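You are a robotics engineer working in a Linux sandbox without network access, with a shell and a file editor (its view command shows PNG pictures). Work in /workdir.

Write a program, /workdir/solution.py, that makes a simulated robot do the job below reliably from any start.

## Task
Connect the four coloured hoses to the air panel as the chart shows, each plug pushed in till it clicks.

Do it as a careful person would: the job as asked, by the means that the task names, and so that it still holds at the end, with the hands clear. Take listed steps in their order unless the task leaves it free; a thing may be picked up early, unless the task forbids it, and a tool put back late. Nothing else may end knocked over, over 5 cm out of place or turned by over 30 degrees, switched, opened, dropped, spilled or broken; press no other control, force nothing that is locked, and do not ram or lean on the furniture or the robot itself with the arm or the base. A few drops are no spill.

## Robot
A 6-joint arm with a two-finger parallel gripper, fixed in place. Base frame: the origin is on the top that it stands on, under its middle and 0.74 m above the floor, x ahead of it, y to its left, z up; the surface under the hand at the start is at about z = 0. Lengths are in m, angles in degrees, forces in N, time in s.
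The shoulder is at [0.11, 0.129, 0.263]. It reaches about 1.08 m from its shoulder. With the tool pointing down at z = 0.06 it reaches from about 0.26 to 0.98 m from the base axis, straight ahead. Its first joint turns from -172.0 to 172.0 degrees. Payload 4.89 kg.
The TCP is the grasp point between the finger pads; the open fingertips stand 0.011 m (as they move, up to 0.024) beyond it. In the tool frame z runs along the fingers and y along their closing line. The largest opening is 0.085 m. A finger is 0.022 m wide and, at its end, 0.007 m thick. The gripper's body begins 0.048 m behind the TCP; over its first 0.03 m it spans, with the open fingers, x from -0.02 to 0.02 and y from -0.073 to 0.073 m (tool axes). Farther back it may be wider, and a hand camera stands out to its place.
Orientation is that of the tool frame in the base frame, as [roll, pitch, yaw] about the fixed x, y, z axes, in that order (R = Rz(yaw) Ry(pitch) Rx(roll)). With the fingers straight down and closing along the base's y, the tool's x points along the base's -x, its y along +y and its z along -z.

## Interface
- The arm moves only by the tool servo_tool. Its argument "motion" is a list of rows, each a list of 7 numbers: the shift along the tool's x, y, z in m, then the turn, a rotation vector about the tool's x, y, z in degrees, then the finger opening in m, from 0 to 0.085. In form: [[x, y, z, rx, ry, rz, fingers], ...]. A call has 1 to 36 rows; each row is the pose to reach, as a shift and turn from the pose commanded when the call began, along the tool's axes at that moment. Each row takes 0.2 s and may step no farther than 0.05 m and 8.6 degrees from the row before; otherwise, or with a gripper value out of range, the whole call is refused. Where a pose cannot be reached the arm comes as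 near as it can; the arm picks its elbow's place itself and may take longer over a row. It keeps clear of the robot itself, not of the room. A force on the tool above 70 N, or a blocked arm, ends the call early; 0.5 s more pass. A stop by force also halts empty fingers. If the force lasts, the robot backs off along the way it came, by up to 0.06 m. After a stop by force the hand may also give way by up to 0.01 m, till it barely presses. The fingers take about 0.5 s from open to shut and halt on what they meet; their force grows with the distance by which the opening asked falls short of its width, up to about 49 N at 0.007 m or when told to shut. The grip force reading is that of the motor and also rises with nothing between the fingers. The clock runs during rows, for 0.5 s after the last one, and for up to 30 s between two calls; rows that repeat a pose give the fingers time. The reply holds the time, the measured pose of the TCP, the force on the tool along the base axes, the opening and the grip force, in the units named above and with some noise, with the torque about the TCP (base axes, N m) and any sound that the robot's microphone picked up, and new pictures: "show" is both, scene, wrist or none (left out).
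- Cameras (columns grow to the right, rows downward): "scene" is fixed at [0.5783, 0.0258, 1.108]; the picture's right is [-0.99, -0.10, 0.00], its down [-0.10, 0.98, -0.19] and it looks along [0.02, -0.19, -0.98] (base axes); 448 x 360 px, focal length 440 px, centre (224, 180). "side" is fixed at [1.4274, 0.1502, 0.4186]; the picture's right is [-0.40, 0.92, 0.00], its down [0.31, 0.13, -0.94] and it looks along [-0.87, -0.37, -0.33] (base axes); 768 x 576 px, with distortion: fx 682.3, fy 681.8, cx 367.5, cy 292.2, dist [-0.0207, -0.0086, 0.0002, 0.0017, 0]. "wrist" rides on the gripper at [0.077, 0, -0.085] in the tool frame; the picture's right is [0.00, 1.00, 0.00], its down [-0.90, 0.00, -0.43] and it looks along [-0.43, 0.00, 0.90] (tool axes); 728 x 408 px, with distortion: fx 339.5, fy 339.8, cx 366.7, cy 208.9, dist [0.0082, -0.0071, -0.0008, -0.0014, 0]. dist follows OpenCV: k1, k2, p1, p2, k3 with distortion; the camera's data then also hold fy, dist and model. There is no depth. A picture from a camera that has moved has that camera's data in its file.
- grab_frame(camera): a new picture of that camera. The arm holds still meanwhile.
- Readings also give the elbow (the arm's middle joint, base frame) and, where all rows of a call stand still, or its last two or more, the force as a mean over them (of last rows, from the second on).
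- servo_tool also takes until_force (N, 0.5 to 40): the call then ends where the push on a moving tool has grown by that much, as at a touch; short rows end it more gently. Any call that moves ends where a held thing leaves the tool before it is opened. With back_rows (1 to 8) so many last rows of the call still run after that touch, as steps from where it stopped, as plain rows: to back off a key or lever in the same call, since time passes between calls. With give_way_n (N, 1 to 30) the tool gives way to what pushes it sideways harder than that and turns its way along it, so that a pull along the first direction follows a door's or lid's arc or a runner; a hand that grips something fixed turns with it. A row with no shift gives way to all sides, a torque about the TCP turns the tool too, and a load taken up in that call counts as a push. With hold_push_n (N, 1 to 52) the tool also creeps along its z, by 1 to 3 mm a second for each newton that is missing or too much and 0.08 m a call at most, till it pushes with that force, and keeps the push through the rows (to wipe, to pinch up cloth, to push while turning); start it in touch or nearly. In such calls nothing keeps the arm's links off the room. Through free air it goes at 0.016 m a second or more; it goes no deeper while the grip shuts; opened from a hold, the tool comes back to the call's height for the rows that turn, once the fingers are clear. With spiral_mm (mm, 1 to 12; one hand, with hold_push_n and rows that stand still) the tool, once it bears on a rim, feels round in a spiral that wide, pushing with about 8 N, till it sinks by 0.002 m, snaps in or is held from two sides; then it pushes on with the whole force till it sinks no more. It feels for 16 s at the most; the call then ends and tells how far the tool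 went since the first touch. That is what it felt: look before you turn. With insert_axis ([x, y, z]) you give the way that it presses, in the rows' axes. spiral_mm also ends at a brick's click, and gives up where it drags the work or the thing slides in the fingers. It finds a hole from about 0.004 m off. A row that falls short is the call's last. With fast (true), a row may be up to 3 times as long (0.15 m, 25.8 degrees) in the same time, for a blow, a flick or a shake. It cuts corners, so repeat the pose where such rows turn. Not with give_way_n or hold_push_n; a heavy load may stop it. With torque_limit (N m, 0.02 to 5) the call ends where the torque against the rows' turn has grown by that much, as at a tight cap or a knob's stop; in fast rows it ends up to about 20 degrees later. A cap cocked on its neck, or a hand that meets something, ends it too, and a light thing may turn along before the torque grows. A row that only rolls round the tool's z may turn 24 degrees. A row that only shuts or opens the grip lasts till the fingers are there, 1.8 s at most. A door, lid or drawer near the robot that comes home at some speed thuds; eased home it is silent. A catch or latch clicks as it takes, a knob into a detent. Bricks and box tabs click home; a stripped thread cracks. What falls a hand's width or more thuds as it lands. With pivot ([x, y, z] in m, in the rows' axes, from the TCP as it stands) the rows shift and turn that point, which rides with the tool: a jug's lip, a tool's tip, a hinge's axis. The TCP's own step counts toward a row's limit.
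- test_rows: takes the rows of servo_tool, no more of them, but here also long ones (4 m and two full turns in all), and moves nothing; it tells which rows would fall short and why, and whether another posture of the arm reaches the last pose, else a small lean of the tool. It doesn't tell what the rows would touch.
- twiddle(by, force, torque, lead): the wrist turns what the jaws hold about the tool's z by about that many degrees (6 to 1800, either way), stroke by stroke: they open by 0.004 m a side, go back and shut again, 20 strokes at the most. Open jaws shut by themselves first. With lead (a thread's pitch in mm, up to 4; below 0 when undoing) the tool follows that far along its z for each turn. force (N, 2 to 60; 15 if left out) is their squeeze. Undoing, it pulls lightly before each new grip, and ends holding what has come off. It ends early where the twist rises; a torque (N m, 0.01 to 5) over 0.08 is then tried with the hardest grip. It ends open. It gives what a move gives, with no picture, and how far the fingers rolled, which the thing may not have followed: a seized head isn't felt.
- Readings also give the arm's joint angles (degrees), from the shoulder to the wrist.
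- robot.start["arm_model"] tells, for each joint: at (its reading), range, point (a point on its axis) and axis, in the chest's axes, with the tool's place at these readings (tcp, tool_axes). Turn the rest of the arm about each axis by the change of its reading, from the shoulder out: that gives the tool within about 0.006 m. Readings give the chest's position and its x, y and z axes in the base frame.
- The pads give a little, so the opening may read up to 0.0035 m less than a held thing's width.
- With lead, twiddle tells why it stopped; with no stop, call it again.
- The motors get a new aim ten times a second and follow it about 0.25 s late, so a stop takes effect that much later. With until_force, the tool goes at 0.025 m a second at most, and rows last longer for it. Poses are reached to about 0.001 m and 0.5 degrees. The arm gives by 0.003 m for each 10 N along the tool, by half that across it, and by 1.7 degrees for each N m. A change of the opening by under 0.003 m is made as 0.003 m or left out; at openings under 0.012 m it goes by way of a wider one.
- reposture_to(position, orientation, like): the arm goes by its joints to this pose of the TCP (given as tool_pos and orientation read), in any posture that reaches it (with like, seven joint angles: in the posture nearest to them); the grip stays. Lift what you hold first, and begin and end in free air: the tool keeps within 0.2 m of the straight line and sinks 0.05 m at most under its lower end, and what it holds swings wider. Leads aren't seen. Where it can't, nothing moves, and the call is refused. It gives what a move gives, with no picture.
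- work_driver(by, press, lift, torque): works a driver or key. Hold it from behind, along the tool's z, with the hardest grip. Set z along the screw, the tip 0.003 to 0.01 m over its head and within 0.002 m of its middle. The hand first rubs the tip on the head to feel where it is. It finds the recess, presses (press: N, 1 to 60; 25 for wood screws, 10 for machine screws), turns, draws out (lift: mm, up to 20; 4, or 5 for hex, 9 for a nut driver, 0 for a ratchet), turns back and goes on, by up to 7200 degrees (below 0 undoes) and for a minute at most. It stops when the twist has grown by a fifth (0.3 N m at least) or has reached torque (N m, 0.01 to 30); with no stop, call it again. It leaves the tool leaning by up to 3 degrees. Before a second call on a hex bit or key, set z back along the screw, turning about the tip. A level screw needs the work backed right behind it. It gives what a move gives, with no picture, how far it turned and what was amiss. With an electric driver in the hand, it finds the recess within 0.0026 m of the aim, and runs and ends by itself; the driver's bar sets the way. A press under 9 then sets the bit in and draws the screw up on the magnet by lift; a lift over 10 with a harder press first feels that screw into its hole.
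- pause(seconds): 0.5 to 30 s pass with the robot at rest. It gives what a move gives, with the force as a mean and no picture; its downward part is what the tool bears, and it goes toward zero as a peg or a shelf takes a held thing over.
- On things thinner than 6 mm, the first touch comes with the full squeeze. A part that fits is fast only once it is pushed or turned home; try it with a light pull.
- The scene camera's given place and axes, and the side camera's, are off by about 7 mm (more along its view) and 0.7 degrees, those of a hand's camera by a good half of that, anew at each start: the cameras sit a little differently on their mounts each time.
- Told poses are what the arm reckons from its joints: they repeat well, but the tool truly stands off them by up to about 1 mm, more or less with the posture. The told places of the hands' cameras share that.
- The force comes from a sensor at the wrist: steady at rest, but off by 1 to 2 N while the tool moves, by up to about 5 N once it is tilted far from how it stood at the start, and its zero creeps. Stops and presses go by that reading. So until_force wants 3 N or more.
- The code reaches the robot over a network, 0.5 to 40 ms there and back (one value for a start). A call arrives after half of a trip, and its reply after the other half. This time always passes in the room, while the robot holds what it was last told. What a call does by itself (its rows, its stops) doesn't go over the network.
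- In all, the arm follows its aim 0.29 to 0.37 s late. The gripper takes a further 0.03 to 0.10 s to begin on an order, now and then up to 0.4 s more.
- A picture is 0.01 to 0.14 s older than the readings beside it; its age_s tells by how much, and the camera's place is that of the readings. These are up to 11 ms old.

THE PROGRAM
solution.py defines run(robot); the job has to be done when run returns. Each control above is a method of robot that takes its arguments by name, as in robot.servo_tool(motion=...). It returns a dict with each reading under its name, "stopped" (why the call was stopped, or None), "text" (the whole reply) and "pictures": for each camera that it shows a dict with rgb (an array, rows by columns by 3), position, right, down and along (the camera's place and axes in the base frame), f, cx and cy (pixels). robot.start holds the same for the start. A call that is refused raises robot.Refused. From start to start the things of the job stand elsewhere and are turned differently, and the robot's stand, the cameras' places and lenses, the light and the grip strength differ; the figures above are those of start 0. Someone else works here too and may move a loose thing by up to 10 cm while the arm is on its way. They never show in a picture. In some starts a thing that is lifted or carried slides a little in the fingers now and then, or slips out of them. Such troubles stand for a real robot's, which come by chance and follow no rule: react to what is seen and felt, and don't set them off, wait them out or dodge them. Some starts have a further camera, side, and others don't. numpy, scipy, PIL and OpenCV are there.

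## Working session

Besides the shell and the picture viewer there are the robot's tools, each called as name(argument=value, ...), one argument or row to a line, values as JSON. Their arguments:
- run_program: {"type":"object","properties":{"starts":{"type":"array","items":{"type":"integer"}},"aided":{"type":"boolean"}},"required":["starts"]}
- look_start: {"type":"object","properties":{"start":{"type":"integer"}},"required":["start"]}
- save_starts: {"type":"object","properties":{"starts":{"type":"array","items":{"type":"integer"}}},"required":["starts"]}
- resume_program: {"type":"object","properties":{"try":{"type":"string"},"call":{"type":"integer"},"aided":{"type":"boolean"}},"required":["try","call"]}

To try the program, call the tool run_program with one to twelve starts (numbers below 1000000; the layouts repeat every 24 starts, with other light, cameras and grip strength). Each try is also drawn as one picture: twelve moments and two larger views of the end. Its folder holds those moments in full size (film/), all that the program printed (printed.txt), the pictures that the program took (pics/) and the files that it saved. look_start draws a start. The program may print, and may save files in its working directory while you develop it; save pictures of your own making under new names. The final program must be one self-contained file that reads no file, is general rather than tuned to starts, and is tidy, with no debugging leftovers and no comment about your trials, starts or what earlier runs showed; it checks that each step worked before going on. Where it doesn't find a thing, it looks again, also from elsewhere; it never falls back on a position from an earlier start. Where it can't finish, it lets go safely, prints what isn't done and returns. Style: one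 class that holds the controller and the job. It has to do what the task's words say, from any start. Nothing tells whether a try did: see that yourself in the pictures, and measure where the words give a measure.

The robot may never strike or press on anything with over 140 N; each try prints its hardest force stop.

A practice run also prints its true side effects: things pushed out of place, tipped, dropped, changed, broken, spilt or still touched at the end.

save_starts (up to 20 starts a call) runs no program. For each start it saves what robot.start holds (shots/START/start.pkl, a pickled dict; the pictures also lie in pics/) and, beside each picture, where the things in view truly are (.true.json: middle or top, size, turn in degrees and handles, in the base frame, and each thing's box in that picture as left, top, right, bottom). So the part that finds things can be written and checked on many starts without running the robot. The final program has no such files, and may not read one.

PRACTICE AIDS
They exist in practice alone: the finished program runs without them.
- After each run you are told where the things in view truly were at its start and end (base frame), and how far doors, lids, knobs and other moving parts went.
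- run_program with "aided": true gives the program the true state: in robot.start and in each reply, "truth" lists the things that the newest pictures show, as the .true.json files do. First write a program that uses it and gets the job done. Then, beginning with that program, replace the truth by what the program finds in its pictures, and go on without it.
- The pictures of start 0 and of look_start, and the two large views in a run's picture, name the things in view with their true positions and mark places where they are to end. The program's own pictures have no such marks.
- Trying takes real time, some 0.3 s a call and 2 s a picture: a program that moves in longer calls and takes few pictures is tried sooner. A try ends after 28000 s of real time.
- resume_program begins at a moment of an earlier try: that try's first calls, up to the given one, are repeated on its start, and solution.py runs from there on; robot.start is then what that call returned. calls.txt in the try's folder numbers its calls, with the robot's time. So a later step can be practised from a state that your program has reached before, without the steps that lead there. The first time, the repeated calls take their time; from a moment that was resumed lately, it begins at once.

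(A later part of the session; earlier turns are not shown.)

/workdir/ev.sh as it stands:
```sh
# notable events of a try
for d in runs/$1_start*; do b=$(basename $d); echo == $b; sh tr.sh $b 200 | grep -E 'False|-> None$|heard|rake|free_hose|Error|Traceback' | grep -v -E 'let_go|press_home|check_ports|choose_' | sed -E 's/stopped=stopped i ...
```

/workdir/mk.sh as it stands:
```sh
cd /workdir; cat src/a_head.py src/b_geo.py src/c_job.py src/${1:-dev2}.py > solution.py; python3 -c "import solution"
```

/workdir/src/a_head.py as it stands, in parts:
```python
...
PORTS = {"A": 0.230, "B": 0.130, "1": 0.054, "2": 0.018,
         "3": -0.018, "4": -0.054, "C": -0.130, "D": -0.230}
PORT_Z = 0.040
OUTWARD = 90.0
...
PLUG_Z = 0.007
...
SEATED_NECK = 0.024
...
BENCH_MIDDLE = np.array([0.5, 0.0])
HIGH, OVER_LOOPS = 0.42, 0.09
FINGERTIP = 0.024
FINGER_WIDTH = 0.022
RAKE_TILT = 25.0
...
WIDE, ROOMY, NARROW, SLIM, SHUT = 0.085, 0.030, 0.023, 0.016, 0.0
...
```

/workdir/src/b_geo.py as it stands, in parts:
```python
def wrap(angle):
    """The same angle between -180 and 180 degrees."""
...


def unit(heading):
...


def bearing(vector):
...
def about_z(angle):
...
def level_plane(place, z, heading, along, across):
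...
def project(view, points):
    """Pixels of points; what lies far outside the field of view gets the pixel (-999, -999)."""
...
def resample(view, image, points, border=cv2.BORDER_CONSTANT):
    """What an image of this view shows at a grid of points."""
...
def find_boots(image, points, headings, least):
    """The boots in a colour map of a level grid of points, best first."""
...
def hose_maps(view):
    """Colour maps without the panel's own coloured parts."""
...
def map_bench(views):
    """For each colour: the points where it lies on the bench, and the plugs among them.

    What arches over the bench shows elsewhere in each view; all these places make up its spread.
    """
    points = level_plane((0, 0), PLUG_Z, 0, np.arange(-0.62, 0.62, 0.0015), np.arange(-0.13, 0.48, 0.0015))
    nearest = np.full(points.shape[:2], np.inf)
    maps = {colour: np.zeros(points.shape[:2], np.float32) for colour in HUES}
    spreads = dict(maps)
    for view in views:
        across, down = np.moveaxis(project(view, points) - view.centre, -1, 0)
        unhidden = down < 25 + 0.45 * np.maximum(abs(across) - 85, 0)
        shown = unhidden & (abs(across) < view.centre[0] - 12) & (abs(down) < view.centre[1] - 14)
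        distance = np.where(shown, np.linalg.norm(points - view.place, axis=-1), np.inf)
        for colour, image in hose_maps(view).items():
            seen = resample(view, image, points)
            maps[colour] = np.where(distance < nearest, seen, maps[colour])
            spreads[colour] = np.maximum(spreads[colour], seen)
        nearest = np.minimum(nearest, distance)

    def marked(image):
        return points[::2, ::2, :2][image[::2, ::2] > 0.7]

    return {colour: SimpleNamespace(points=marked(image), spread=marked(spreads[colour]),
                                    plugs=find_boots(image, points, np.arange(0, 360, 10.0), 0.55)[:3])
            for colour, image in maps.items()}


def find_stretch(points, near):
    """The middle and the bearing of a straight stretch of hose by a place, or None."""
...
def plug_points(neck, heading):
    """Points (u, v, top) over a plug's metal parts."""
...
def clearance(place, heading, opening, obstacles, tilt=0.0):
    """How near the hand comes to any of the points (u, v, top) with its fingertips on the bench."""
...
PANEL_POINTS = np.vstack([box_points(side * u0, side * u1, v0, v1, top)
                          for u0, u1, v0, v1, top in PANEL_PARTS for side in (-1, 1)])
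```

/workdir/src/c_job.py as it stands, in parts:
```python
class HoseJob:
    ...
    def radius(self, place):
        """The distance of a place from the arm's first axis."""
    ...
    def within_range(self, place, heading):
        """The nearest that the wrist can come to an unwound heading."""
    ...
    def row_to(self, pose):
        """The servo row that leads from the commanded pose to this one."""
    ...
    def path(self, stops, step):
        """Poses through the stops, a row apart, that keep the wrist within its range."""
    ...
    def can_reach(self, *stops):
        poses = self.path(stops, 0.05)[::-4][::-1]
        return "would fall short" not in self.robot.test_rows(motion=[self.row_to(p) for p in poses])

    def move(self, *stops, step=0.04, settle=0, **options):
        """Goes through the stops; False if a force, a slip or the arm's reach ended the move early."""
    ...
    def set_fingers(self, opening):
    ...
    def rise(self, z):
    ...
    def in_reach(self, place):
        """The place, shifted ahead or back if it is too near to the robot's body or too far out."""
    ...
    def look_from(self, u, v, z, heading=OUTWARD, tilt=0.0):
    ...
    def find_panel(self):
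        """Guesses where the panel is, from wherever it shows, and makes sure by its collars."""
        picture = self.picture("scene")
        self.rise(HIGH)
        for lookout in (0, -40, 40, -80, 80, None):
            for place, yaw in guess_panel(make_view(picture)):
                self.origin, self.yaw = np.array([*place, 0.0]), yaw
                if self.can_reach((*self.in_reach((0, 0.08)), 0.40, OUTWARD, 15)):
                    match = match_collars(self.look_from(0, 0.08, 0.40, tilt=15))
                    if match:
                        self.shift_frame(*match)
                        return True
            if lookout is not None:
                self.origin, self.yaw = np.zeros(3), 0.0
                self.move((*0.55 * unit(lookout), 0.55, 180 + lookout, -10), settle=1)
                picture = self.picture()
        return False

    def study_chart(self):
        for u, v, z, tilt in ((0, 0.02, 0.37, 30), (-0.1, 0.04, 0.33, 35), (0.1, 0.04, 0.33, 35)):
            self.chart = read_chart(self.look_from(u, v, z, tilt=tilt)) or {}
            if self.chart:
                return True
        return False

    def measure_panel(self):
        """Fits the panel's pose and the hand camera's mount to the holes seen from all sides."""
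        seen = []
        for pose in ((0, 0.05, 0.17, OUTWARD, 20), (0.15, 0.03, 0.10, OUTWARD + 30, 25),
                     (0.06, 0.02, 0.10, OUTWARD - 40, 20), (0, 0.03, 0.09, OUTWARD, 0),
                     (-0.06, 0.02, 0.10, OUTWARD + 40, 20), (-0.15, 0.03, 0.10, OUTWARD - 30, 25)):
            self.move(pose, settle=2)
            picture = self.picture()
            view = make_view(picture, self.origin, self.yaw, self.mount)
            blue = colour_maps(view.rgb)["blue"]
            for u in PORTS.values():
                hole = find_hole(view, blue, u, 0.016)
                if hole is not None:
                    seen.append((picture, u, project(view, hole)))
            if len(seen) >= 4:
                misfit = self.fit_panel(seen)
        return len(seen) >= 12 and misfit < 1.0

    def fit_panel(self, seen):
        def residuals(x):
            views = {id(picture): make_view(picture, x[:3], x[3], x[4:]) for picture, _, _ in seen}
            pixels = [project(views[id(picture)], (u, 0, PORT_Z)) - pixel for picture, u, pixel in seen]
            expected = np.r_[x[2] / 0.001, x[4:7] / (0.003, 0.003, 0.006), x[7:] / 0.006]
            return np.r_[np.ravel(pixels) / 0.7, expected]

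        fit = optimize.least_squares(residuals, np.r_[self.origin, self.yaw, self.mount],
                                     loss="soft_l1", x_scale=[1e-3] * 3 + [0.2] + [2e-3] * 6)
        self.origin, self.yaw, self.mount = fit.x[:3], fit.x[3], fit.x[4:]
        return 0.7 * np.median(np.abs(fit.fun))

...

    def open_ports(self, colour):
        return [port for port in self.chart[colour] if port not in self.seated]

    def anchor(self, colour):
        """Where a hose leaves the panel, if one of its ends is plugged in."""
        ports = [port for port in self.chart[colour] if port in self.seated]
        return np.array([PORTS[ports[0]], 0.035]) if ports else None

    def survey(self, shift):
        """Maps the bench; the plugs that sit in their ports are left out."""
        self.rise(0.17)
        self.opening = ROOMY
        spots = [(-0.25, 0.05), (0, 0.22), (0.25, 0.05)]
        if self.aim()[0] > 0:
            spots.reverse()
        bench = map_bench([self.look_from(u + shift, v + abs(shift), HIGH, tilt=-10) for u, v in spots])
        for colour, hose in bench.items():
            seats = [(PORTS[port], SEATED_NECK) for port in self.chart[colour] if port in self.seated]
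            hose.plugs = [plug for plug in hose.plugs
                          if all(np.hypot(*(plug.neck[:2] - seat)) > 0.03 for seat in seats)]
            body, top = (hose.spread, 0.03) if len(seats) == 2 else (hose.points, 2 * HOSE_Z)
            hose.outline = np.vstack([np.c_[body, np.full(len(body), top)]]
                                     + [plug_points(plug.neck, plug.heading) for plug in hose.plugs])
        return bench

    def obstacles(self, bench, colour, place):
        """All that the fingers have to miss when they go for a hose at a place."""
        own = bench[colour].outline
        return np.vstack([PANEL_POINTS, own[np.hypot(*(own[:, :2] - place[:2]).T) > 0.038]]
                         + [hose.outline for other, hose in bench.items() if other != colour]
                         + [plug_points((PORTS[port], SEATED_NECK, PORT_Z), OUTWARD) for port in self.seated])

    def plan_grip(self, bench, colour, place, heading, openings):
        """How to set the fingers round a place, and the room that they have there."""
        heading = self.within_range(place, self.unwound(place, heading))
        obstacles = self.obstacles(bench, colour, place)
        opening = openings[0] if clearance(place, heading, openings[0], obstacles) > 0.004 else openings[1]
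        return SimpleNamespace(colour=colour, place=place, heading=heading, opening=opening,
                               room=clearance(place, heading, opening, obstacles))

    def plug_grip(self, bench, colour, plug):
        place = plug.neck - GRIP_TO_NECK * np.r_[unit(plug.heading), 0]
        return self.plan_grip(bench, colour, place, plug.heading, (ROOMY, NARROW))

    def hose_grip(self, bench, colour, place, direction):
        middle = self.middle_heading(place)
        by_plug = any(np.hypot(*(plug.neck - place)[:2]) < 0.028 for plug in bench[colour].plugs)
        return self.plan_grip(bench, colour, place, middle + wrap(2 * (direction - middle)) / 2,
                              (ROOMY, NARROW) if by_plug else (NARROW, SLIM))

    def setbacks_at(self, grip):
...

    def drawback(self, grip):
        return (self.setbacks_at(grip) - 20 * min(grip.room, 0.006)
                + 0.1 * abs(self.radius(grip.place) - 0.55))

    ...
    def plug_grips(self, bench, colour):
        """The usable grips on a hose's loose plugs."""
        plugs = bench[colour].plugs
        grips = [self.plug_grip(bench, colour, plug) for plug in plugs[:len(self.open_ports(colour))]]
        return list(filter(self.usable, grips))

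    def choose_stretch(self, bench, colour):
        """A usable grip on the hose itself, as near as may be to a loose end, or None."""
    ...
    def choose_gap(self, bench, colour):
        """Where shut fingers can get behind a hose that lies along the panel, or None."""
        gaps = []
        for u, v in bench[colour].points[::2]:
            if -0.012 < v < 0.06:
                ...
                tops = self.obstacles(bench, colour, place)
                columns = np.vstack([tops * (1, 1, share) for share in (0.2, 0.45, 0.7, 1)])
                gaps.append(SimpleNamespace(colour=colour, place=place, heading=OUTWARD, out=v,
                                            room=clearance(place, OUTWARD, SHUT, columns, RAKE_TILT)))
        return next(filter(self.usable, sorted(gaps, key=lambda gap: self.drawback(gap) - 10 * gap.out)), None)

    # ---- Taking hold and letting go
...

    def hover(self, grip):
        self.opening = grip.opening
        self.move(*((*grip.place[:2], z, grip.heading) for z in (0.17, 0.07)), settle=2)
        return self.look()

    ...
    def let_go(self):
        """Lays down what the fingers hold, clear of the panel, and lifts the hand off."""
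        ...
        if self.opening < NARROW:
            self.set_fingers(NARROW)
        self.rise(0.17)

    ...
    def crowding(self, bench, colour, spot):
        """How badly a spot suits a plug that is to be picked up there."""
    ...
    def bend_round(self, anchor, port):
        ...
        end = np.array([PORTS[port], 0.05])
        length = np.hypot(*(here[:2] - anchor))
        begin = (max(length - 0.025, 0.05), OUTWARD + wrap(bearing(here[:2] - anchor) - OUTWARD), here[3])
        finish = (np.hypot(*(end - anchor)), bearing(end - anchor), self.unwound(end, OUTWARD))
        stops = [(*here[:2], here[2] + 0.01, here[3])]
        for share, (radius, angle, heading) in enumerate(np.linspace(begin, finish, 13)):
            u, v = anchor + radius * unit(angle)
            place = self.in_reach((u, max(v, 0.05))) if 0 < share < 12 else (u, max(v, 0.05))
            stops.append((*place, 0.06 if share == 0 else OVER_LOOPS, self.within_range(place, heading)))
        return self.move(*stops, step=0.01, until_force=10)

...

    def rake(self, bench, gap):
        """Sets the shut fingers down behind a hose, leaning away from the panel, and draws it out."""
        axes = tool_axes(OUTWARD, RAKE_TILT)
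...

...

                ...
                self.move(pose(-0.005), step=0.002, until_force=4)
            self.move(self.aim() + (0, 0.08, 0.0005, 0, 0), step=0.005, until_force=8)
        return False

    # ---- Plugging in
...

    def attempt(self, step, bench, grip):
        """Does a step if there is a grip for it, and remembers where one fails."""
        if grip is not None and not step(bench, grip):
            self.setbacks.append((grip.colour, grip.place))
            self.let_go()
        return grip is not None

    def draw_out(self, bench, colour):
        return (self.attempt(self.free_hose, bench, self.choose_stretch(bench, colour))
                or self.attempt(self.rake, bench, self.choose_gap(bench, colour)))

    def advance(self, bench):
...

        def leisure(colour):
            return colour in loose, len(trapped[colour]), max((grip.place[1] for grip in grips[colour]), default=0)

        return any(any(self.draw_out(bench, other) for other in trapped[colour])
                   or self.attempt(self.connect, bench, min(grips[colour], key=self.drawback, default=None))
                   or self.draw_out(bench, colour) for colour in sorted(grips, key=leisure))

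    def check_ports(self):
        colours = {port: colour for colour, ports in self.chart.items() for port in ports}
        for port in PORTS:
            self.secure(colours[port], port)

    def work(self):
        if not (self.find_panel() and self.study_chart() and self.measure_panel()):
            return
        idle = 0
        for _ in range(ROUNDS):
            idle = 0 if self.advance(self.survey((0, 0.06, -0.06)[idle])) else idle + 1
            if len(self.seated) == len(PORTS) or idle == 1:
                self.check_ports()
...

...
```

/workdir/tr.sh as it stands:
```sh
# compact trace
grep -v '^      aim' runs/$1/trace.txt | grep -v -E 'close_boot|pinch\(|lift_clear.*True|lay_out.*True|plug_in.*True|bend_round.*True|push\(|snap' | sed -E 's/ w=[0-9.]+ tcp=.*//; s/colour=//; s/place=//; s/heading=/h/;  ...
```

View /workdir/runs/023_start39/film.png

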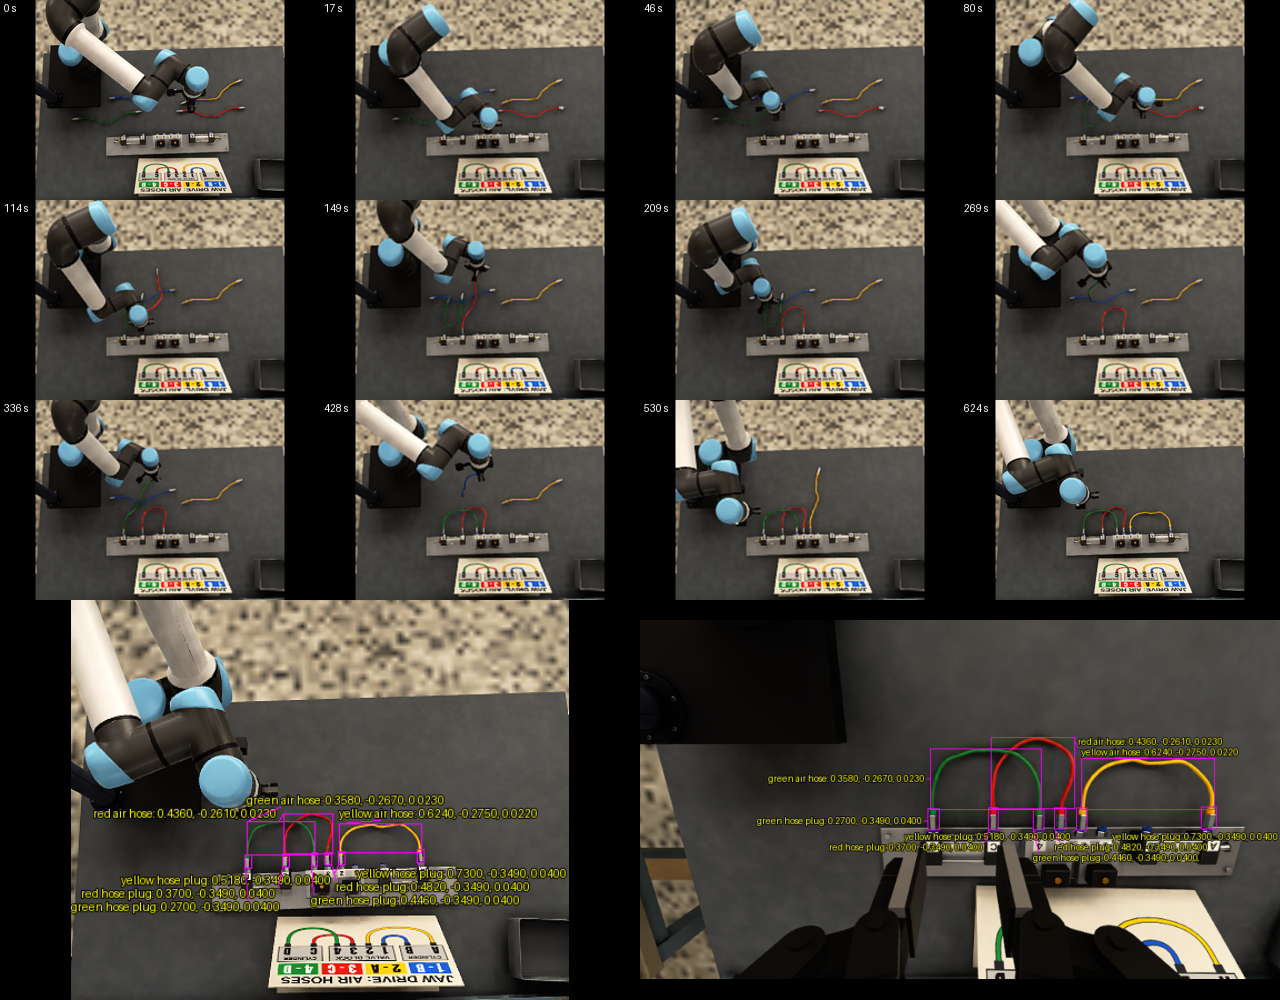

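```bash
cd /workdir; sh tr.sh 023_start39 170 | head -70
```

```text
t=6 #0-5 find_panel() -> True
t=7 #5-7 study_chart() -> True
t=23 #7-19 measure_panel() -> True
t=32 #19-26 survey(0) -> dict
     red: [404.5, 125.0]@180/0.67/room 29.5 [89.5, 120.5]@0/0.66/room 4.5
     yellow: [110.5, 168.5]@20/0.69/room 13.2 [410.5, 275.0]@200/0.63/room 26.8
     green: [-170.0, 122.0]@190/0.69/room 22.5 [-482.0, 93.5]@10/0.69/room 27.8
     blue: [-284.0, 204.5]@10/0.70/room 27.8 [25.0, 237.5]@190/0.66/room 27.8
t=32 #26-28 plug_grips(red) -> ({red [413.5, 125.0, 7.0] h180.0 o30.0 room=29.5},{colour=red place=[80.5, 120.5, 7.0] heading=0.0 opening=30.0 room=4.5})
t=32 #28-30 plug_grips(yellow) -> ({yellow [102.0, 165.4, 7.0] h20.0 o30.0 room=13.2},{colour=yellow place=[419.0, 278.1, 7.0] heading=200.0 opening=30.0 room=26.8})
t=32 #30-32 plug_grips(green) -> ({green [-161.1, 123.6, 7.0] h190.0 o30.0 room=22.5})
t=32 #32-33 plug_grips(blue) -> ({blue [33.9, 239.1, 7.0] h190.0 o30.0 room=27.8})
t=46 #33-39 take_plug({green [-161.1, 123.6, 7.0] h190.0 o30.0 room=22.5}) -> 18.9
t=46 #39-39 plan_landing(green) -> (D,60.0)
   #41 servo_tool heard=thud stopped=INJECTED SLIP in lift_clear at [-118.3, 199.3, 410.4] F=[0.0, -0.5, -0.1] w=0.0 []
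t=64 #39-41 lift_clear() -> False
t=64 #33-41 connect({green [-161.1, 123.6, 7.0] h190.0 o30.0 room=22.5}) -> False
t=65 #41-42 let_go() -> None
t=73 #42-48 survey(0) -> dict
     red: [404.5, 125.0]@180/0.67/room 29.5 [89.5, 120.5]@0/0.66/room 4.5
     yellow: [110.5, 168.5]@20/0.69/room 13.2 [409.0, 275.0]@200/0.64/room 27.5
     green: [-132.5, 191.0]@260/0.74/room 1.7 [-210.5, 174.5]@250/0.72/room 3.2
     blue: [-285.5, 204.5]@10/0.69/room 29.3 [25.0, 237.5]@190/0.68/room 27.8
t=73 #48-50 plug_grips(red) -> ({red [413.5, 125.0, 7.0] h180.0 o30.0 room=29.5},{colour=red place=[80.5, 120.5, 7.0] heading=0.0 opening=30.0 room=4.5})
t=73 #50-52 plug_grips(yellow) -> ({yellow [102.0, 165.4, 7.0] h20.0 o30.0 room=13.2},{colour=yellow place=[417.5, 278.1, 7.0] heading=200.0 opening=30.0 room=27.5})
t=73 #52-54 plug_grips(green) -> ({green [-130.9, 199.9, 7.0] h260.0 o23.0 room=1.7},{colour=green place=[-207.4, 183.0, 7.0] heading=250.0 opening=23.0 room=3.2})
t=73 #54-55 plug_grips(blue) -> ({blue [33.9, 239.1, 7.0] h190.0 o30.0 room=27.8})
t=86 #55-61 take_plug({red [80.5, 120.5, 7.0] h0.0 o30.0 room=4.5}) -> 18.7
t=86 #61-61 plan_landing(red) -> (C,75.0)
t=132 #79-82 inspect(red C) -> 1.1
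t=132 #55-82 connect({red [80.5, 120.5, 7.0] h0.0 o30.0 room=4.5}) -> True
t=140 #82-89 survey(0) -> dict
     red: [-45.5, 329.0]@260/0.67/room 28.3
     yellow: [110.5, 168.5]@20/0.69/room 27.3 [409.0, 275.0]@200/0.63/room 27.5
     green: [-132.5, 191.0]@260/0.74/room 1.7 [-210.5, 174.5]@250/0.72/room 3.2
     blue: [-284.0, 204.5]@10/0.69/room 27.8 [25.0, 237.5]@190/0.66/room 27.8
t=140 #89-90 plug_grips(red) -> ({red [-43.9, 337.9, 7.0] h260.0 o30.0 room=28.3})
t=140 #90-92 plug_grips(yellow) -> ({yellow [102.0, 165.4, 7.0] h20.0 o30.0 room=27.3},{colour=yellow place=[417.5, 278.1, 7.0] heading=200.0 opening=30.0 room=27.5})
t=140 #92-94 plug_grips(green) -> ({green [-130.9, 199.9, 7.0] h260.0 o23.0 room=1.7},{colour=green place=[-207.4, 183.0, 7.0] heading=250.0 opening=23.0 room=3.2})
t=140 #94-95 plug_grips(blue) -> ({blue [33.9, 239.1, 7.0] h190.0 o30.0 room=27.8})
t=156 #95-101 take_plug({red [-43.9, 337.9, 7.0] h260.0 o30.0 room=28.3}) -> 18.7
t=187 #117-119 inspect(red 3) -> 1.1
t=187 #95-119 connect({red [-43.9, 337.9, 7.0] h260.0 o30.0 room=28.3}) -> True
t=196 #119-126 survey(0) -> dict
     yellow: [110.5, 168.5]@20/0.69/room 27.3 [409.0, 275.0]@200/0.63/room 27.5
     green: [-132.5, 191.0]@260/0.74/room 1.7 [-210.5, 174.5]@250/0.73/room 3.2
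     blue: [-284.0, 204.5]@10/0.71/room 27.8 [25.0, 237.5]@190/0.66/room 27.8
t=196 #126-128 plug_grips(yellow) -> ({yellow [102.0, 165.4, 7.0] h20.0 o30.0 room=27.3},{colour=yellow place=[417.5, 278.1, 7.0] heading=200.0 opening=30.0 room=27.5})
t=196 #128-130 plug_grips(green) -> ({green [-130.9, 199.9, 7.0] h260.0 o23.0 room=1.7},{colour=green place=[-207.4, 183.0, 7.0] heading=250.0 opening=23.0 room=3.2})
t=196 #130-131 plug_grips(blue) -> ({blue [33.9, 239.1, 7.0] h190.0 o30.0 room=27.8})
t=211 #131-137 take_plug({green [-207.4, 183.0, 7.0] h250.0 o23.0 room=3.2}) -> 18.7
t=211 #137-137 plan_landing(green) -> (D,60.0)
   #139 servo_tool heard=thud stopped=INJECTED SLIP in lift_clear at [-116.5, 198.5, 410.3] F=[0.1, 0.0, -0.2] w=0.0 []
t=229 #137-139 lift_clear() -> False
t=229 #131-139 connect({green [-207.4, 183.0, 7.0] h250.0 o23.0 room=3.2}) -> False
t=231 #139-140 let_go() -> None
t=241 #140-146 survey(0) -> dict
     yellow: [110.5, 168.5]@20/0.67/room 27.3 [409.0, 275.0]@200/0.63/room 27.5
     green: [-150.5, 200.0]@210/0.73/room 5.1 [-125.0, 120.5]@210/0.71/room -10.8
     blue: [-284.0, 204.5]@10/0.71/room 27.8 [23.5, 236.0]@190/0.68/room 27.1
t=241 #146-148 plug_grips(yellow) -> ({yellow [102.0, 165.4, 7.0] h20.0 o30.0 room=27.3},{colour=yellow place=[417.5, 278.1, 7.0] heading=200.0 opening=30.0 room=27.5})
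t=241 #148-149 plug_grips(green) -> ({green [-142.7, 204.5, 7.0] h210.0 o30.0 room=5.1})
t=241 #149-150 plug_grips(blue) -> ({blue [32.4, 237.6, 7.0] h190.0 o30.0 room=27.1})
t=255 #150-156 take_plug({green [-142.7, 204.5, 7.0] h210.0 o30.0 room=5.1}) -> 19.0
t=255 #156-156 plan_landing(green) -> (D,60.0)
t=302 #175-178 inspect(green D) -> 3.8
t=319 #178-191 press_home(D 3.8) -> None
t=320 #191-193 inspect(green D) -> -0.0
t=320 #150-193 connect({green [-142.7, 204.5, 7.0] h210.0 o30.0 room=5.1}) -> True
t=328 #193-200 survey(0) -> dict
```

```bash
cd /workdir; sh mk.sh final; awk 'length>100{print FILENAME": "FNR": "length}' src/a_head.py src/b_geo.py src/c_job.py | wc -l; awk 'length>100{print FNR": "$0}' solution.py; python3 -m pyflakes solution.py 2>&1 | head; cat src/final.py; grep -h -o "heard=[a-z]*" runs/023_start*/trace.txt | sort | uniq -c
```

```text
36
175:         found.append((best, about_z(turn)[:2, :2] @ ((np.array(at) - middle) * pitch - corner), turn))
186:         return resample(view, image, level_plane(BENCH_MIDDLE, z, 0, span, span), cv2.BORDER_REPLICATE)
265:     paper = ndimage.binary_opening(brightness > 0.7 * np.percentile(brightness, 90), np.ones((5, 5)))
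282:     return {colour: [port for port, (_, end) in zip(PORTS, ends) if end == colour] for colour in maps}
286:     """Scores 1 on a plug's boot whose neck is in the middle and whose hose leaves at the heading."""
349:     points = level_plane((0, 0), PLUG_Z, 0, np.arange(-0.62, 0.62, 0.0015), np.arange(-0.13, 0.48, 0.0015))
368:                                     plugs=find_boots(image, points, np.arange(0, 360, 10.0), 0.55)[:3])
508:         return "would fall short" not in self.robot.test_rows(motion=[self.row_to(p) for p in poses])
511:         """Goes through the stops; False if a force, a slip or the arm's reach ended the move early."""
522:             if (self.reading["stopped"] or any(key.startswith("out of reach") for key in self.reading)
603:             pixels = [project(views[id(picture)], (u, 0, PORT_Z)) - pixel for picture, u, pixel in seen]
629:         bench = map_bench([self.look_from(u + shift, v + abs(shift), HIGH, tilt=-10) for u, v in spots])
631:             seats = [(PORTS[port], SEATED_NECK) for port in self.chart[colour] if port in self.seated]
636:                                      + [plug_points(plug.neck, plug.heading) for plug in hose.plugs])
644:                          + [plug_points((PORTS[port], SEATED_NECK, PORT_Z), OUTWARD) for port in self.seated])
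650:         opening = openings[0] if clearance(place, heading, openings[0], obstacles) > 0.004 else openings[1]
673:         return (grip.room > 0.001 and self.setbacks_at(grip) < 2 and 0.26 < self.radius(grip.place) < 0.93
674:                 and self.can_reach(*((*grip.place[:2], z, grip.heading) for z in (0.17, FINGERTIP))))
679:         grips = [self.plug_grip(bench, colour, plug) for plug in plugs[:len(self.open_ports(colour))]]
697:         return next(filter(self.usable, sorted(grips, key=lambda grip: self.drawback(grip) + grip.tail)), None)
708:                                             room=clearance(place, OUTWARD, SHUT, columns, RAKE_TILT)))
709:         return next(filter(self.usable, sorted(gaps, key=lambda gap: self.drawback(gap) - 10 * gap.out)), None)
724:         if not self.move((*spot, 0.055, grip.heading), (*spot, FINGERTIP + 0.016, grip.heading), step=0.015):
741:         exact.heading = self.within_range(exact.place, grip.heading + wrap(plug.heading - grip.heading))
752:         stretch = find_stretch(points[resample(view, hose_maps(view)[grip.colour], points) > 0.7][:, :2],
778:         others = np.vstack([hose.outline[:, :2] for other, hose in bench.items() if other != colour])
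803:         return self.move((*here[:2], OVER_LOOPS, here[3]), (*out, 0.12, self.within_range(out, here[3])),
819:         begin = (max(length - 0.025, 0.05), OUTWARD + wrap(bearing(here[:2] - anchor) - OUTWARD), here[3])
825:             stops.append((*place, 0.06 if share == 0 else OVER_LOOPS, self.within_range(place, heading)))
837:                     + self.crowding(bench, grip.colour, spot) + self.crowding(bench, grip.colour, end)
847:                             (*spot, OVER_LOOPS, self.within_range(spot, here[3])), step=0.01, until_force=8)
852:         """Sets the shut fingers down behind a hose, leaning away from the panel, and draws it out."""
919:         start = np.array([PORTS[port], SEATED_NECK + out + FINGER_WIDTH / 2 + 0.001, PORT_Z + 0.017, OUTWARD, 0])
1000:         grips = {colour: self.plug_grips(bench, colour) for colour in self.chart if self.open_ports(colour)}
1007:             return colour in loose, len(trapped[colour]), max((grip.place[1] for grip in grips[colour]), default=0)
1010:                    or self.attempt(self.connect, bench, min(grips[colour], key=self.drawback, default=None))
python3.13: No module named pyflakes


def run(robot):
    HoseJob(robot).run()
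     10 heard=
     62 heard=snap
     14 heard=thud
```

```bash
cd /workdir; sh ev.sh 023 | grep -A22 -E '== 023_start(43|44|41)' | cut -c1-160
```

```text
== 023_start41
   #38 servo_tool heard=None stopped=INJECTED SLIP in free_hose at [-40.5, 210.3, 89.7] F=[-0.9, -0.3, 0.4] w=0.0 []
t=54 #31-40 free_hose({blue [-46.4, 52.2, 3.0] h171.0 o23.0 room=7.0}) -> False
   #57 servo_tool heard=thud stopped=INJECTED SLIP in lift_clear at [-17.2, 183.8, 297.8] F=[-0.6, 0.8, 0.4] w=0.0 []
t=84 #56-57 lift_clear() -> False
t=84 #50-57 connect({green [26.0, 146.1, 7.0] h200.0 o30.0 room=27.9}) -> False
t=121 #69-80 free_hose({yellow [157.8, 144.1, 3.0] h189.2 o30.0 room=27.0}) -> True
t=157 #91-102 free_hose({blue [-23.6, 218.3, 3.0] h214.7 o16.0 room=6.7}) -> True
   #120 servo_tool heard=thud stopped=INJECTED SLIP in lift_clear at [277.6, 147.6, 213.2] F=[-0.3, 0.3, 0.2] w=0.0 []
t=188 #119-120 lift_clear() -> False
t=188 #113-120 connect({red [335.4, 45.6, 7.0] h190.0 o30.0 room=27.1}) -> False
t=234 #132-144 free_hose({red [88.8, 69.8, 3.0] h199.7 o23.0 room=16.2}) -> True
t=467 #275-286 free_hose({green [-28.4, 221.2, 3.0] h214.3 o30.0 room=12.2}) -> True
== 023_start43
t=46 #30-34 rake({blue [7.0, 25.0, 0.0] h90.0 out=44.0 room=13.7}) -> False
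t=70 #46-50 rake({blue [-20.0, 25.0, 0.0] h90.0 out=44.0 room=13.7}) -> False
t=109 #61-72 free_hose({blue [17.4, 108.7, 3.0] h164.9 o30.0 room=12.0}) -> True
   #93 servo_tool heard=thud stopped=INJECTED SLIP in lay_out at [-101.2, 186.8, 243.4] F=[0.4, 0.7, 0.4] w=0.0 []
t=158 #91-93 lay_out(C 80.0) -> False
t=158 #83-93 connect({red [69.0, 107.1, 7.0] h-20.0 o30.0 room=9.7}) -> False
   #277 servo_tool heard=thud stopped=INJECTED SLIP in lay_out at [-137.2, 325.0, 420.0] F=[0.1, 0.3, -0.1] w=0.0 []
t=463 #276-277 lay_out(D 75.0) -> False
t=463 #268-277 connect({green [-38.0, 246.5, 7.0] h180.0 o30.0 room=21.5}) -> False
   #296 servo_tool heard=None stopped=INJECTED SLIP in lift_clear at [-60.7, 366.3, 110.4] F=[-0.3, 0.5, -0.9] w=0.0 []
t=492 #295-296 lift_clear() -> False
t=492 #288-296 connect({red [-60.5, 368.3, 7.0] h300.0 o30.0 room=27.6}) -> False
== 023_start44
t=60 #31-42 free_hose({green [-108.8, 144.9, 3.0] h165.5 o30.0 room=26.9}) -> True
t=83 #54-58 rake({red [193.0, 1.0, 0.0] h90.0 out=20.0 room=5.9}) -> False
t=127 #73-84 free_hose({red [239.3, 54.6, 3.0] h134.6 o23.0 room=12.8}) -> True
   #144 servo_tool heard=None stopped=INJECTED SLIP in bend_round at [99.1, 326.2, 60.1] F=[0.0, 0.6, -0.4] w=0.0 []
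t=227 #143-144 bend_round([54.0, 35.0] B) -> False
t=227 #137-144 connect({blue [103.1, 351.0, 7.0] h250.0 o30.0 room=27.9}) -> False
   #166 servo_tool heard=None stopped=INJECTED SLIP in bend_round at [156.8, 78.5, 90.1] F=[0.1, 0.7, -0.5] w=0.0 []
t=273 #164-166 bend_round([54.0, 35.0] B) -> False
t=273 #157-166 connect({blue [100.1, 343.9, 7.0] h260.0 o30.0 room=28.3}) -> False
   #227 servo_tool heard=thud stopped=INJECTED SLIP in lay_out at [-198.3, 144.7, 206.6] F=[-0.2, 0.1, 0.2] w=0.0 []
t=378 #225-227 lay_out(D 75.0) -> False
t=378 #217-227 connect({green [-121.0, 243.6, 7.0] h200.0 o30.0 room=28.4}) -> False
== 023_start72
t=72 #37-49 free_hose({blue [-349.5, 62.4, 3.0] h172.9 o30.0 room=17.8}) -> True
   #269 servo_tool heard=thud stopped=INJECTED SLIP in lift_clear at [-132.0, 197.6, 361.9] F=[0.1, 0.1, -0.5] w=0.0 []
t=439 #267-269 lift_clear() -> False
t=439 #261-269 connect({green [-195.8, 182.0, 7.0] h-30.0 o30.0 room=27.0}) -> False
   #352 servo_tool heard=None stopped=INJECTED SLIP in bend_round at [-39.4, 134.2, 89.9] F=[0.2, 0.7, 0.2] w=0.0 []
t=583 #351-352 bend_round([-230.0, 35.0] 4) -> False
t=583 #345-352 connect({green [-112.9, 322.5, 7.0] h250.0 o30.0 room=27.5}) -> False
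t=623 #362-373 free_hose({green [-160.8, 182.4, 3.0] h189.4 o23.0 room=6.1}) -> True
t=660 #381-392 free_hose({green [-152.4, 188.7, 3.0] h172.0 o23.0 room=7.2}) -> True
```

```bash
cd /workdir; cp -r src src_022; python3 - <<'E'
def edit(path, pairs):
    s = open(path).read()
    for a, b in pairs:
        assert s.count(a) == 1, (s.count(a), a)
        s = s.replace(a, b)
    open(path, 'w').write(s)

edit('src/b_geo.py', [
("""        found.append((best, about_z(turn)[:2, :2] @ ((np.array(at) - middle) * pitch - corner), turn))
""", """        offset = about_z(turn)[:2, :2] @ ((np.array(at) - middle) * pitch - corner)
        found.append((best, offset, turn))
"""),
("""        return resample(view, image, level_plane(BENCH_MIDDLE, z, 0, span, span), cv2.BORDER_REPLICATE)
""", """        points = level_plane(BENCH_MIDDLE, z, 0, span, span)
        return resample(view, image, points, cv2.BORDER_REPLICATE)
"""),
("""    paper = ndimage.binary_opening(brightness > 0.7 * np.percentile(brightness, 90), np.ones((5, 5)))
    paper = ndimage.binary_closing(paper, np.ones((11, 11)))
""", """    paper = brightness > 0.7 * np.percentile(brightness, 90)
    paper = ndimage.binary_closing(ndimage.binary_opening(paper, np.ones((5, 5))), np.ones((11, 11)))
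""".replace("    paper = ndimage.binary_closing(ndimage.binary_opening(paper, np.ones((5, 5))), np.ones((11, 11)))\n",
            "    paper = ndimage.binary_opening(paper, np.ones((5, 5)))\n    paper = ndimage.binary_closing(paper, np.ones((11, 11)))\n")),
("""    return {colour: [port for port, (_, end) in zip(PORTS, ends) if end == colour] for colour in maps}
""", """    return {colour: [port for port, (_, end) in zip(PORTS, ends) if end == colour]
            for colour in maps}
"""),
('''"""Scores 1 on a plug's boot whose neck is in the middle and whose hose leaves at the heading."""''',
 '''"""Scores 1 on a boot whose neck is in the middle and whose hose leaves at the heading."""'''),
("""    points = level_plane((0, 0), PLUG_Z, 0, np.arange(-0.62, 0.62, 0.0015), np.arange(-0.13, 0.48, 0.0015))
""", """    points = level_plane((0, 0), PLUG_Z, 0, np.arange(-0.62, 0.62, 0.0015),
                         np.arange(-0.13, 0.48, 0.0015))
"""),
("""    return {colour: SimpleNamespace(points=marked(image), spread=marked(spreads[colour]),
                                    plugs=find_boots(image, points, np.arange(0, 360, 10.0), 0.55)[:3])
""", """    headings = np.arange(0, 360, 10.0)
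    return {colour: SimpleNamespace(points=marked(image), spread=marked(spreads[colour]),
                                    plugs=find_boots(image, points, headings, 0.55)[:3])
"""),
])

edit('src/c_job.py', [
("""        poses = self.path(stops, 0.05)[::-4][::-1]
        return "would fall short" not in self.robot.test_rows(motion=[self.row_to(p) for p in poses])
""", """        rows = [self.row_to(pose) for pose in self.path(stops, 0.05)[::-4][::-1]]
        return "would fall short" not in self.robot.test_rows(motion=rows)
"""),
('''"""Goes through the stops; False if a force, a slip or the arm's reach ended the move early."""''',
 '''"""Goes through the stops; False if a force, a slip or the arm's reach ended the move."""'''),
("""            if (self.reading["stopped"] or any(key.startswith("out of reach") for key in self.reading)
                    or np.linalg.norm(place - self.aim_place) > 0.025):
""", """            short = any(key.startswith("out of reach") for key in self.reading)
            if self.reading["stopped"] or short or np.linalg.norm(place - self.aim_place) > 0.025:
"""),
("""        picture = self.picture("scene")
        self.rise(HIGH)
""", """        picture = self.picture("scene")
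        self.mount = np.zeros(6)
        self.rise(HIGH)
"""),
("""        seen = []
        for pose in ((0, 0.05""", """        seen, misfit = [], np.inf
        for pose in ((0, 0.05"""),
("""    def study_chart(self):
""", '''    def study_chart(self):
        """Reads the chart, from further places if the first does not show it well."""
'''),
("""    def fit_panel(self, seen):
        def residuals(x):
""", '''    def fit_panel(self, seen):
        """Takes on the pose and the mount that fit best; gives the misfit in pixels."""

        def residuals(x):
'''),
("""            pixels = [project(views[id(picture)], (u, 0, PORT_Z)) - pixel for picture, u, pixel in seen]
""", """            pixels = [project(views[id(picture)], (u, 0, PORT_Z)) - pixel
                      for picture, u, pixel in seen]
"""),
("""    def open_ports(self, colour):
        return [port for port in self.chart[colour] if port not in self.seated]
""", """    def open_ports(self, colour):
        return [port for port in self.chart[colour] if port not in self.seated]

    def filled_ports(self, colour):
        return [port for port in self.chart[colour] if port in self.seated]
"""),
("""        ports = [port for port in self.chart[colour] if port in self.seated]
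        return np.array([PORTS[ports[0]], 0.035])""", """        ports = self.filled_ports(colour)
        return np.array([PORTS[ports[0]], 0.035])"""),
("""        bench = map_bench([self.look_from(u + shift, v + abs(shift), HIGH, tilt=-10) for u, v in spots])
""", """        bench = map_bench([self.look_from(u + shift, v + abs(shift), HIGH, tilt=-10)
                           for u, v in spots])
"""),
("""            seats = [(PORTS[port], SEATED_NECK) for port in self.chart[colour] if port in self.seated]
""", """            seats = [(PORTS[port], SEATED_NECK) for port in self.filled_ports(colour)]
"""),
("""            hose.outline = np.vstack([np.c_[body, np.full(len(body), top)]]
                                     + [plug_points(plug.neck, plug.heading) for plug in hose.plugs])
""", """            plugs = [plug_points(plug.neck, plug.heading) for plug in hose.plugs]
            hose.outline = np.vstack([np.c_[body, np.full(len(body), top)], *plugs])
"""),
("""        return np.vstack([PANEL_POINTS, own[np.hypot(*(own[:, :2] - place[:2]).T) > 0.038]]
                         + [hose.outline for other, hose in bench.items() if other != colour]
                         + [plug_points((PORTS[port], SEATED_NECK, PORT_Z), OUTWARD) for port in self.seated])
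""", """        own = own[np.hypot(*(own[:, :2] - place[:2]).T) > 0.038]
        others = [hose.outline for other, hose in bench.items() if other != colour]
        plugs = [plug_points((PORTS[port], SEATED_NECK, PORT_Z), OUTWARD) for port in self.seated]
        return np.vstack([PANEL_POINTS, own, *others, *plugs])
"""),
("""    def plan_grip(self, bench, colour, place, heading, openings):""", """    def plan_grip(self, bench, colour, place, heading, wide, narrow):"""),
("""        opening = openings[0] if clearance(place, heading, openings[0], obstacles) > 0.004 else openings[1]
""", """        opening = wide if clearance(place, heading, wide, obstacles) > 0.004 else narrow
"""),
("plug.heading, (ROOMY, NARROW))", "plug.heading, ROOMY, NARROW)"),
("""        return self.plan_grip(bench, colour, place, middle + wrap(2 * (direction - middle)) / 2,
                              (ROOMY, NARROW) if by_plug else (NARROW, SLIM))
""", """        openings = (ROOMY, NARROW) if by_plug else (NARROW, SLIM)
        heading = middle + wrap(2 * (direction - middle)) / 2
        return self.plan_grip(bench, colour, place, heading, *openings)
"""),
("""    def drawback(self, grip):
""", '''    def drawback(self, grip):
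        """What speaks against a grip: setbacks there, little room and an awkward reach."""
'''),
("""        return (grip.room > 0.001 and self.setbacks_at(grip) < 2 and 0.26 < self.radius(grip.place) < 0.93
                and self.can_reach(*((*grip.place[:2], z, grip.heading) for z in (0.17, FINGERTIP))))
""", """        descent = [(*grip.place[:2], z, grip.heading) for z in (TRAVEL, FINGERTIP)]
        return (grip.room > 0.001 and self.setbacks_at(grip) < 2
                and 0.26 < self.radius(grip.place) < 0.93 and self.can_reach(*descent))
"""),
("""        plugs = bench[colour].plugs
        grips = [self.plug_grip(bench, colour, plug) for plug in plugs[:len(self.open_ports(colour))]]
        return list(filter(self.usable, grips))
""", """        plugs = bench[colour].plugs[:len(self.open_ports(colour))]
        return list(filter(self.usable, [self.plug_grip(bench, colour, plug) for plug in plugs]))
"""),
("""        return next(filter(self.usable, sorted(grips, key=lambda grip: self.drawback(grip) + grip.tail)), None)
""", """        grips.sort(key=lambda grip: self.drawback(grip) + grip.tail)
        return next(filter(self.usable, grips), None)
"""),
("""                gaps.append(SimpleNamespace(colour=colour, place=place, heading=OUTWARD, out=v,
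                                            room=clearance(place, OUTWARD, SHUT, columns, RAKE_TILT)))
        return next(filter(self.usable, sorted(gaps, key=lambda gap: self.drawback(gap) - 10 * gap.out)), None)
""", """                room = clearance(place, OUTWARD, SHUT, columns, RAKE_TILT)
                gaps.append(SimpleNamespace(colour=colour, place=place, heading=OUTWARD, out=v,
                                            room=room))
        gaps.sort(key=lambda gap: self.drawback(gap) - 10 * gap.out)
        return next(filter(self.usable, gaps), None)
"""),
("""    def hover(self, grip):
""", '''    def hover(self, grip):
        """Goes over a grip and takes a close picture."""
'''),
("for z in (0.17, 0.07)), settle=2)", "for z in (TRAVEL, 0.07)), settle=2)"),
("""        if not self.move((*spot, 0.055, grip.heading), (*spot, FINGERTIP + 0.016, grip.heading), step=0.015):
""", """        descent = [(*spot, z, grip.heading) for z in (0.055, FINGERTIP + 0.016)]
        if not self.move(*descent, step=0.015):
"""),
("""        exact.heading = self.within_range(exact.place, grip.heading + wrap(plug.heading - grip.heading))
""", """        turn = wrap(plug.heading - grip.heading)
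        exact.heading = self.within_range(exact.place, grip.heading + turn)
"""),
("""        stretch = find_stretch(points[resample(view, hose_maps(view)[grip.colour], points) > 0.7][:, :2],
                               grip.place)
""", """        coloured = resample(view, hose_maps(view)[grip.colour], points) > 0.7
        stretch = find_stretch(points[coloured][:, :2], grip.place)
"""),
("""        self.rise(0.17)
        self.opening = ROOMY""", """        self.rise(TRAVEL)
        self.opening = ROOMY"""),
("""            self.set_fingers(NARROW)
        self.rise(0.17)""", """            self.set_fingers(NARROW)
        self.rise(TRAVEL)"""),
("""        others = np.vstack([hose.outline[:, :2] for other, hose in bench.items() if other != colour])
        nearest = np.hypot(*(others - spot).T).min(initial=1.0)
""", """        others = np.vstack([hose.outline for other, hose in bench.items() if other != colour])
        nearest = np.hypot(*(others[:, :2] - spot).T).min(initial=1.0)
"""),
("""        return self.move((*here[:2], OVER_LOOPS, here[3]), (*out, 0.12, self.within_range(out, here[3])),
""", """        return self.move((*here[:2], OVER_LOOPS, here[3]),
                         (*out, 0.12, self.within_range(out, here[3])),
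"""),
("""        length = np.hypot(*(here[:2] - anchor))
        begin = (max(length - 0.025, 0.05), OUTWARD + wrap(bearing(here[:2] - anchor) - OUTWARD), here[3])
""", """        span = here[:2] - anchor
        begin = (max(np.hypot(*span) - 0.025, 0.05), OUTWARD + wrap(bearing(span) - OUTWARD), here[3])
""".replace("OUTWARD + wrap(bearing(span) - OUTWARD), here[3])", "OUTWARD + wrap(bearing(span) - OUTWARD),\n                 here[3])")),
("""        for share, (radius, angle, heading) in enumerate(np.linspace(begin, finish, 13)):
            u, v = anchor + radius * unit(angle)
            place = self.in_reach((u, max(v, 0.05))) if 0 < share < 12 else (u, max(v, 0.05))
            stops.append((*place, 0.06 if share == 0 else OVER_LOOPS, self.within_range(place, heading)))
""", """        for index, (radius, angle, heading) in enumerate(np.linspace(begin, finish, 13)):
            u, v = anchor + radius * unit(angle)
            place = self.in_reach((u, max(v, 0.05))) if 0 < index < 12 else (u, max(v, 0.05))
            z = 0.06 if index == 0 else OVER_LOOPS
            stops.append((*place, z, self.within_range(place, heading)))
"""),
("""                    + self.crowding(bench, grip.colour, spot) + self.crowding(bench, grip.colour, end)
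""", """                    + sum(self.crowding(bench, grip.colour, place) for place in (spot, end))
"""),
("""                            (*spot, OVER_LOOPS, self.within_range(spot, here[3])), step=0.01, until_force=8)
""", """                            (*spot, OVER_LOOPS, self.within_range(spot, here[3])),
                            step=0.01, until_force=8)
"""),
('''    def rake(self, bench, gap):
        """Sets the shut fingers down behind a hose, leaning away from the panel, and draws it out."""''',
 '''    def rake(self, gap):
        """Sets the shut, leaning fingers down behind a hose and draws it away from the panel."""'''),
("""step=0.005, until_force=8)
        return False
""", """step=0.005, until_force=8)
"""),
("""        start = np.array([PORTS[port], SEATED_NECK + out + FINGER_WIDTH / 2 + 0.001, PORT_Z + 0.017, OUTWARD, 0])
""", """        behind_neck = SEATED_NECK + out + FINGER_WIDTH / 2 + 0.001
        start = np.array([PORTS[port], behind_neck, PORT_Z + 0.017, OUTWARD, 0])
"""),
('''    def attempt(self, step, bench, grip):
        """Does a step if there is a grip for it, and remembers where one fails."""
        if grip is not None and not step(bench, grip):
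            self.setbacks.append((grip.colour, grip.place))
            self.let_go()
        return grip is not None

    def draw_out(self, bench, colour):
        return (self.attempt(self.free_hose, bench, self.choose_stretch(bench, colour))
                or self.attempt(self.rake, bench, self.choose_gap(bench, colour)))
''', '''    def back_off(self, grip):
        """Lets go, and remembers the place so that it is not chosen over and over."""
        self.setbacks.append((grip.colour, grip.place))
        self.let_go()

    def attempt(self, step, bench, grip):
        """Does a step and backs off if it fails; False if there is no grip for it."""
        if grip is not None and not step(bench, grip):
            self.back_off(grip)
        return grip is not None

    def draw_out(self, bench, colour):
        """Drags or else rakes a hose towards the open; the next survey shows where it came to."""
        if self.attempt(self.free_hose, bench, self.choose_stretch(bench, colour)):
            return True
        gap = self.choose_gap(bench, colour)
        if gap is not None:
            self.rake(gap)
            self.back_off(gap)
        return gap is not None
'''),
("""        grips = {colour: self.plug_grips(bench, colour) for colour in self.chart if self.open_ports(colour)}
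""", """        grips = {colour: self.plug_grips(bench, colour)
                 for colour in self.chart if self.open_ports(colour)}
"""),
("""        def leisure(colour):
            return colour in loose, len(trapped[colour]), max((grip.place[1] for grip in grips[colour]), default=0)

        return any(any(self.draw_out(bench, other) for other in trapped[colour])
                   or self.attempt(self.connect, bench, min(grips[colour], key=self.drawback, default=None))
                   or self.draw_out(bench, colour) for colour in sorted(grips, key=leisure))
""", """        def rank(colour):
            farthest = max((grip.place[1] for grip in grips[colour]), default=0)
            return colour in loose, len(trapped[colour]), farthest

        for colour in sorted(grips, key=rank):
            grip = min(grips[colour], key=self.drawback, default=None)
            if (any(self.draw_out(bench, other) for other in trapped[colour])
                    or self.attempt(self.connect, bench, grip) or self.draw_out(bench, colour)):
                return True
        return False
"""),
("""    def check_ports(self):
""", '''    def check_ports(self):
        """Looks at every port once more."""
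'''),
("""    def work(self):
        if not (self.find_panel() and self.study_chart() and self.measure_panel()):
            return
""", '''    def work(self):
        """Surveys and acts by turns; where a survey offers nothing, it looks from other places."""
        if not any(self.find_panel() and self.study_chart() and self.measure_panel()
                   for _ in range(2)):
            print("The panel and its chart could not be made out.")
            return
'''),
])
edit('src/a_head.py', [("HIGH, OVER_LOOPS = 0.42, 0.09", "HIGH, TRAVEL, OVER_LOOPS = 0.42, 0.17, 0.09")])
E
sh mk.sh final; awk 'length>100{print FNR": "$0}' solution.py
python3 - <<'E'
import ast, re
src = open('/workdir/solution.py').read()
tree = ast.parse(src)
names = [n.id for n in ast.walk(tree) if isinstance(n, ast.Name) and isinstance(n.ctx, ast.Store)] + [n.name for n in ast.walk(tree) if isinstance(n, ast.FunctionDef)] + [a.asname or a.name for n in ast.walk(tree) if isinstance(n, (ast.Import, ast.ImportFrom)) for a in n.names]
print('used once:', sorted({n for n in names if len(re.findall(r'\b%s\b' % n, src)) < 2}))
for f in ast.walk(tree):
    if isinstance(f, ast.FunctionDef):
        loads = {n.id for n in ast.walk(f) if isinstance(n, ast.Name) and isinstance(n.ctx, ast.Load)}
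        un = [a.arg for a in f.args.args if a.arg not in loads] + [n.id for n in ast.walk(f) if isinstance(n, ast.Name) and isinstance(n.ctx, ast.Store) and n.id not in loads and n.id != '_']
        if un: print(f.name, un)
E
grep -rh -m2 -i "fall short" runs/*/printed.txt runs/*/calls.txt | head -3 | cut -c1-250; wc -l solution.py
```

```text
used once: ['__init__']
[0.95, -0.3] {'stopped': None, 'would fall short': 'row 1 (row 1: joint 3 at its end (1 is at the shoulder); short by 0.016 m and 1.0 degrees; no clear posture reaches the last pose from here; it does with the tool turned by [8.0, -29.0, 0.0] degrees
[0.25, -0.1] {'stopped': None, 'would fall short': "row 1 (row 1: the arm would meet the robot's body; short by 0.092 m and 11.0 degrees; another posture of the arm reaches the last pose)", 'pictures': {}}
1089 solution.py
```

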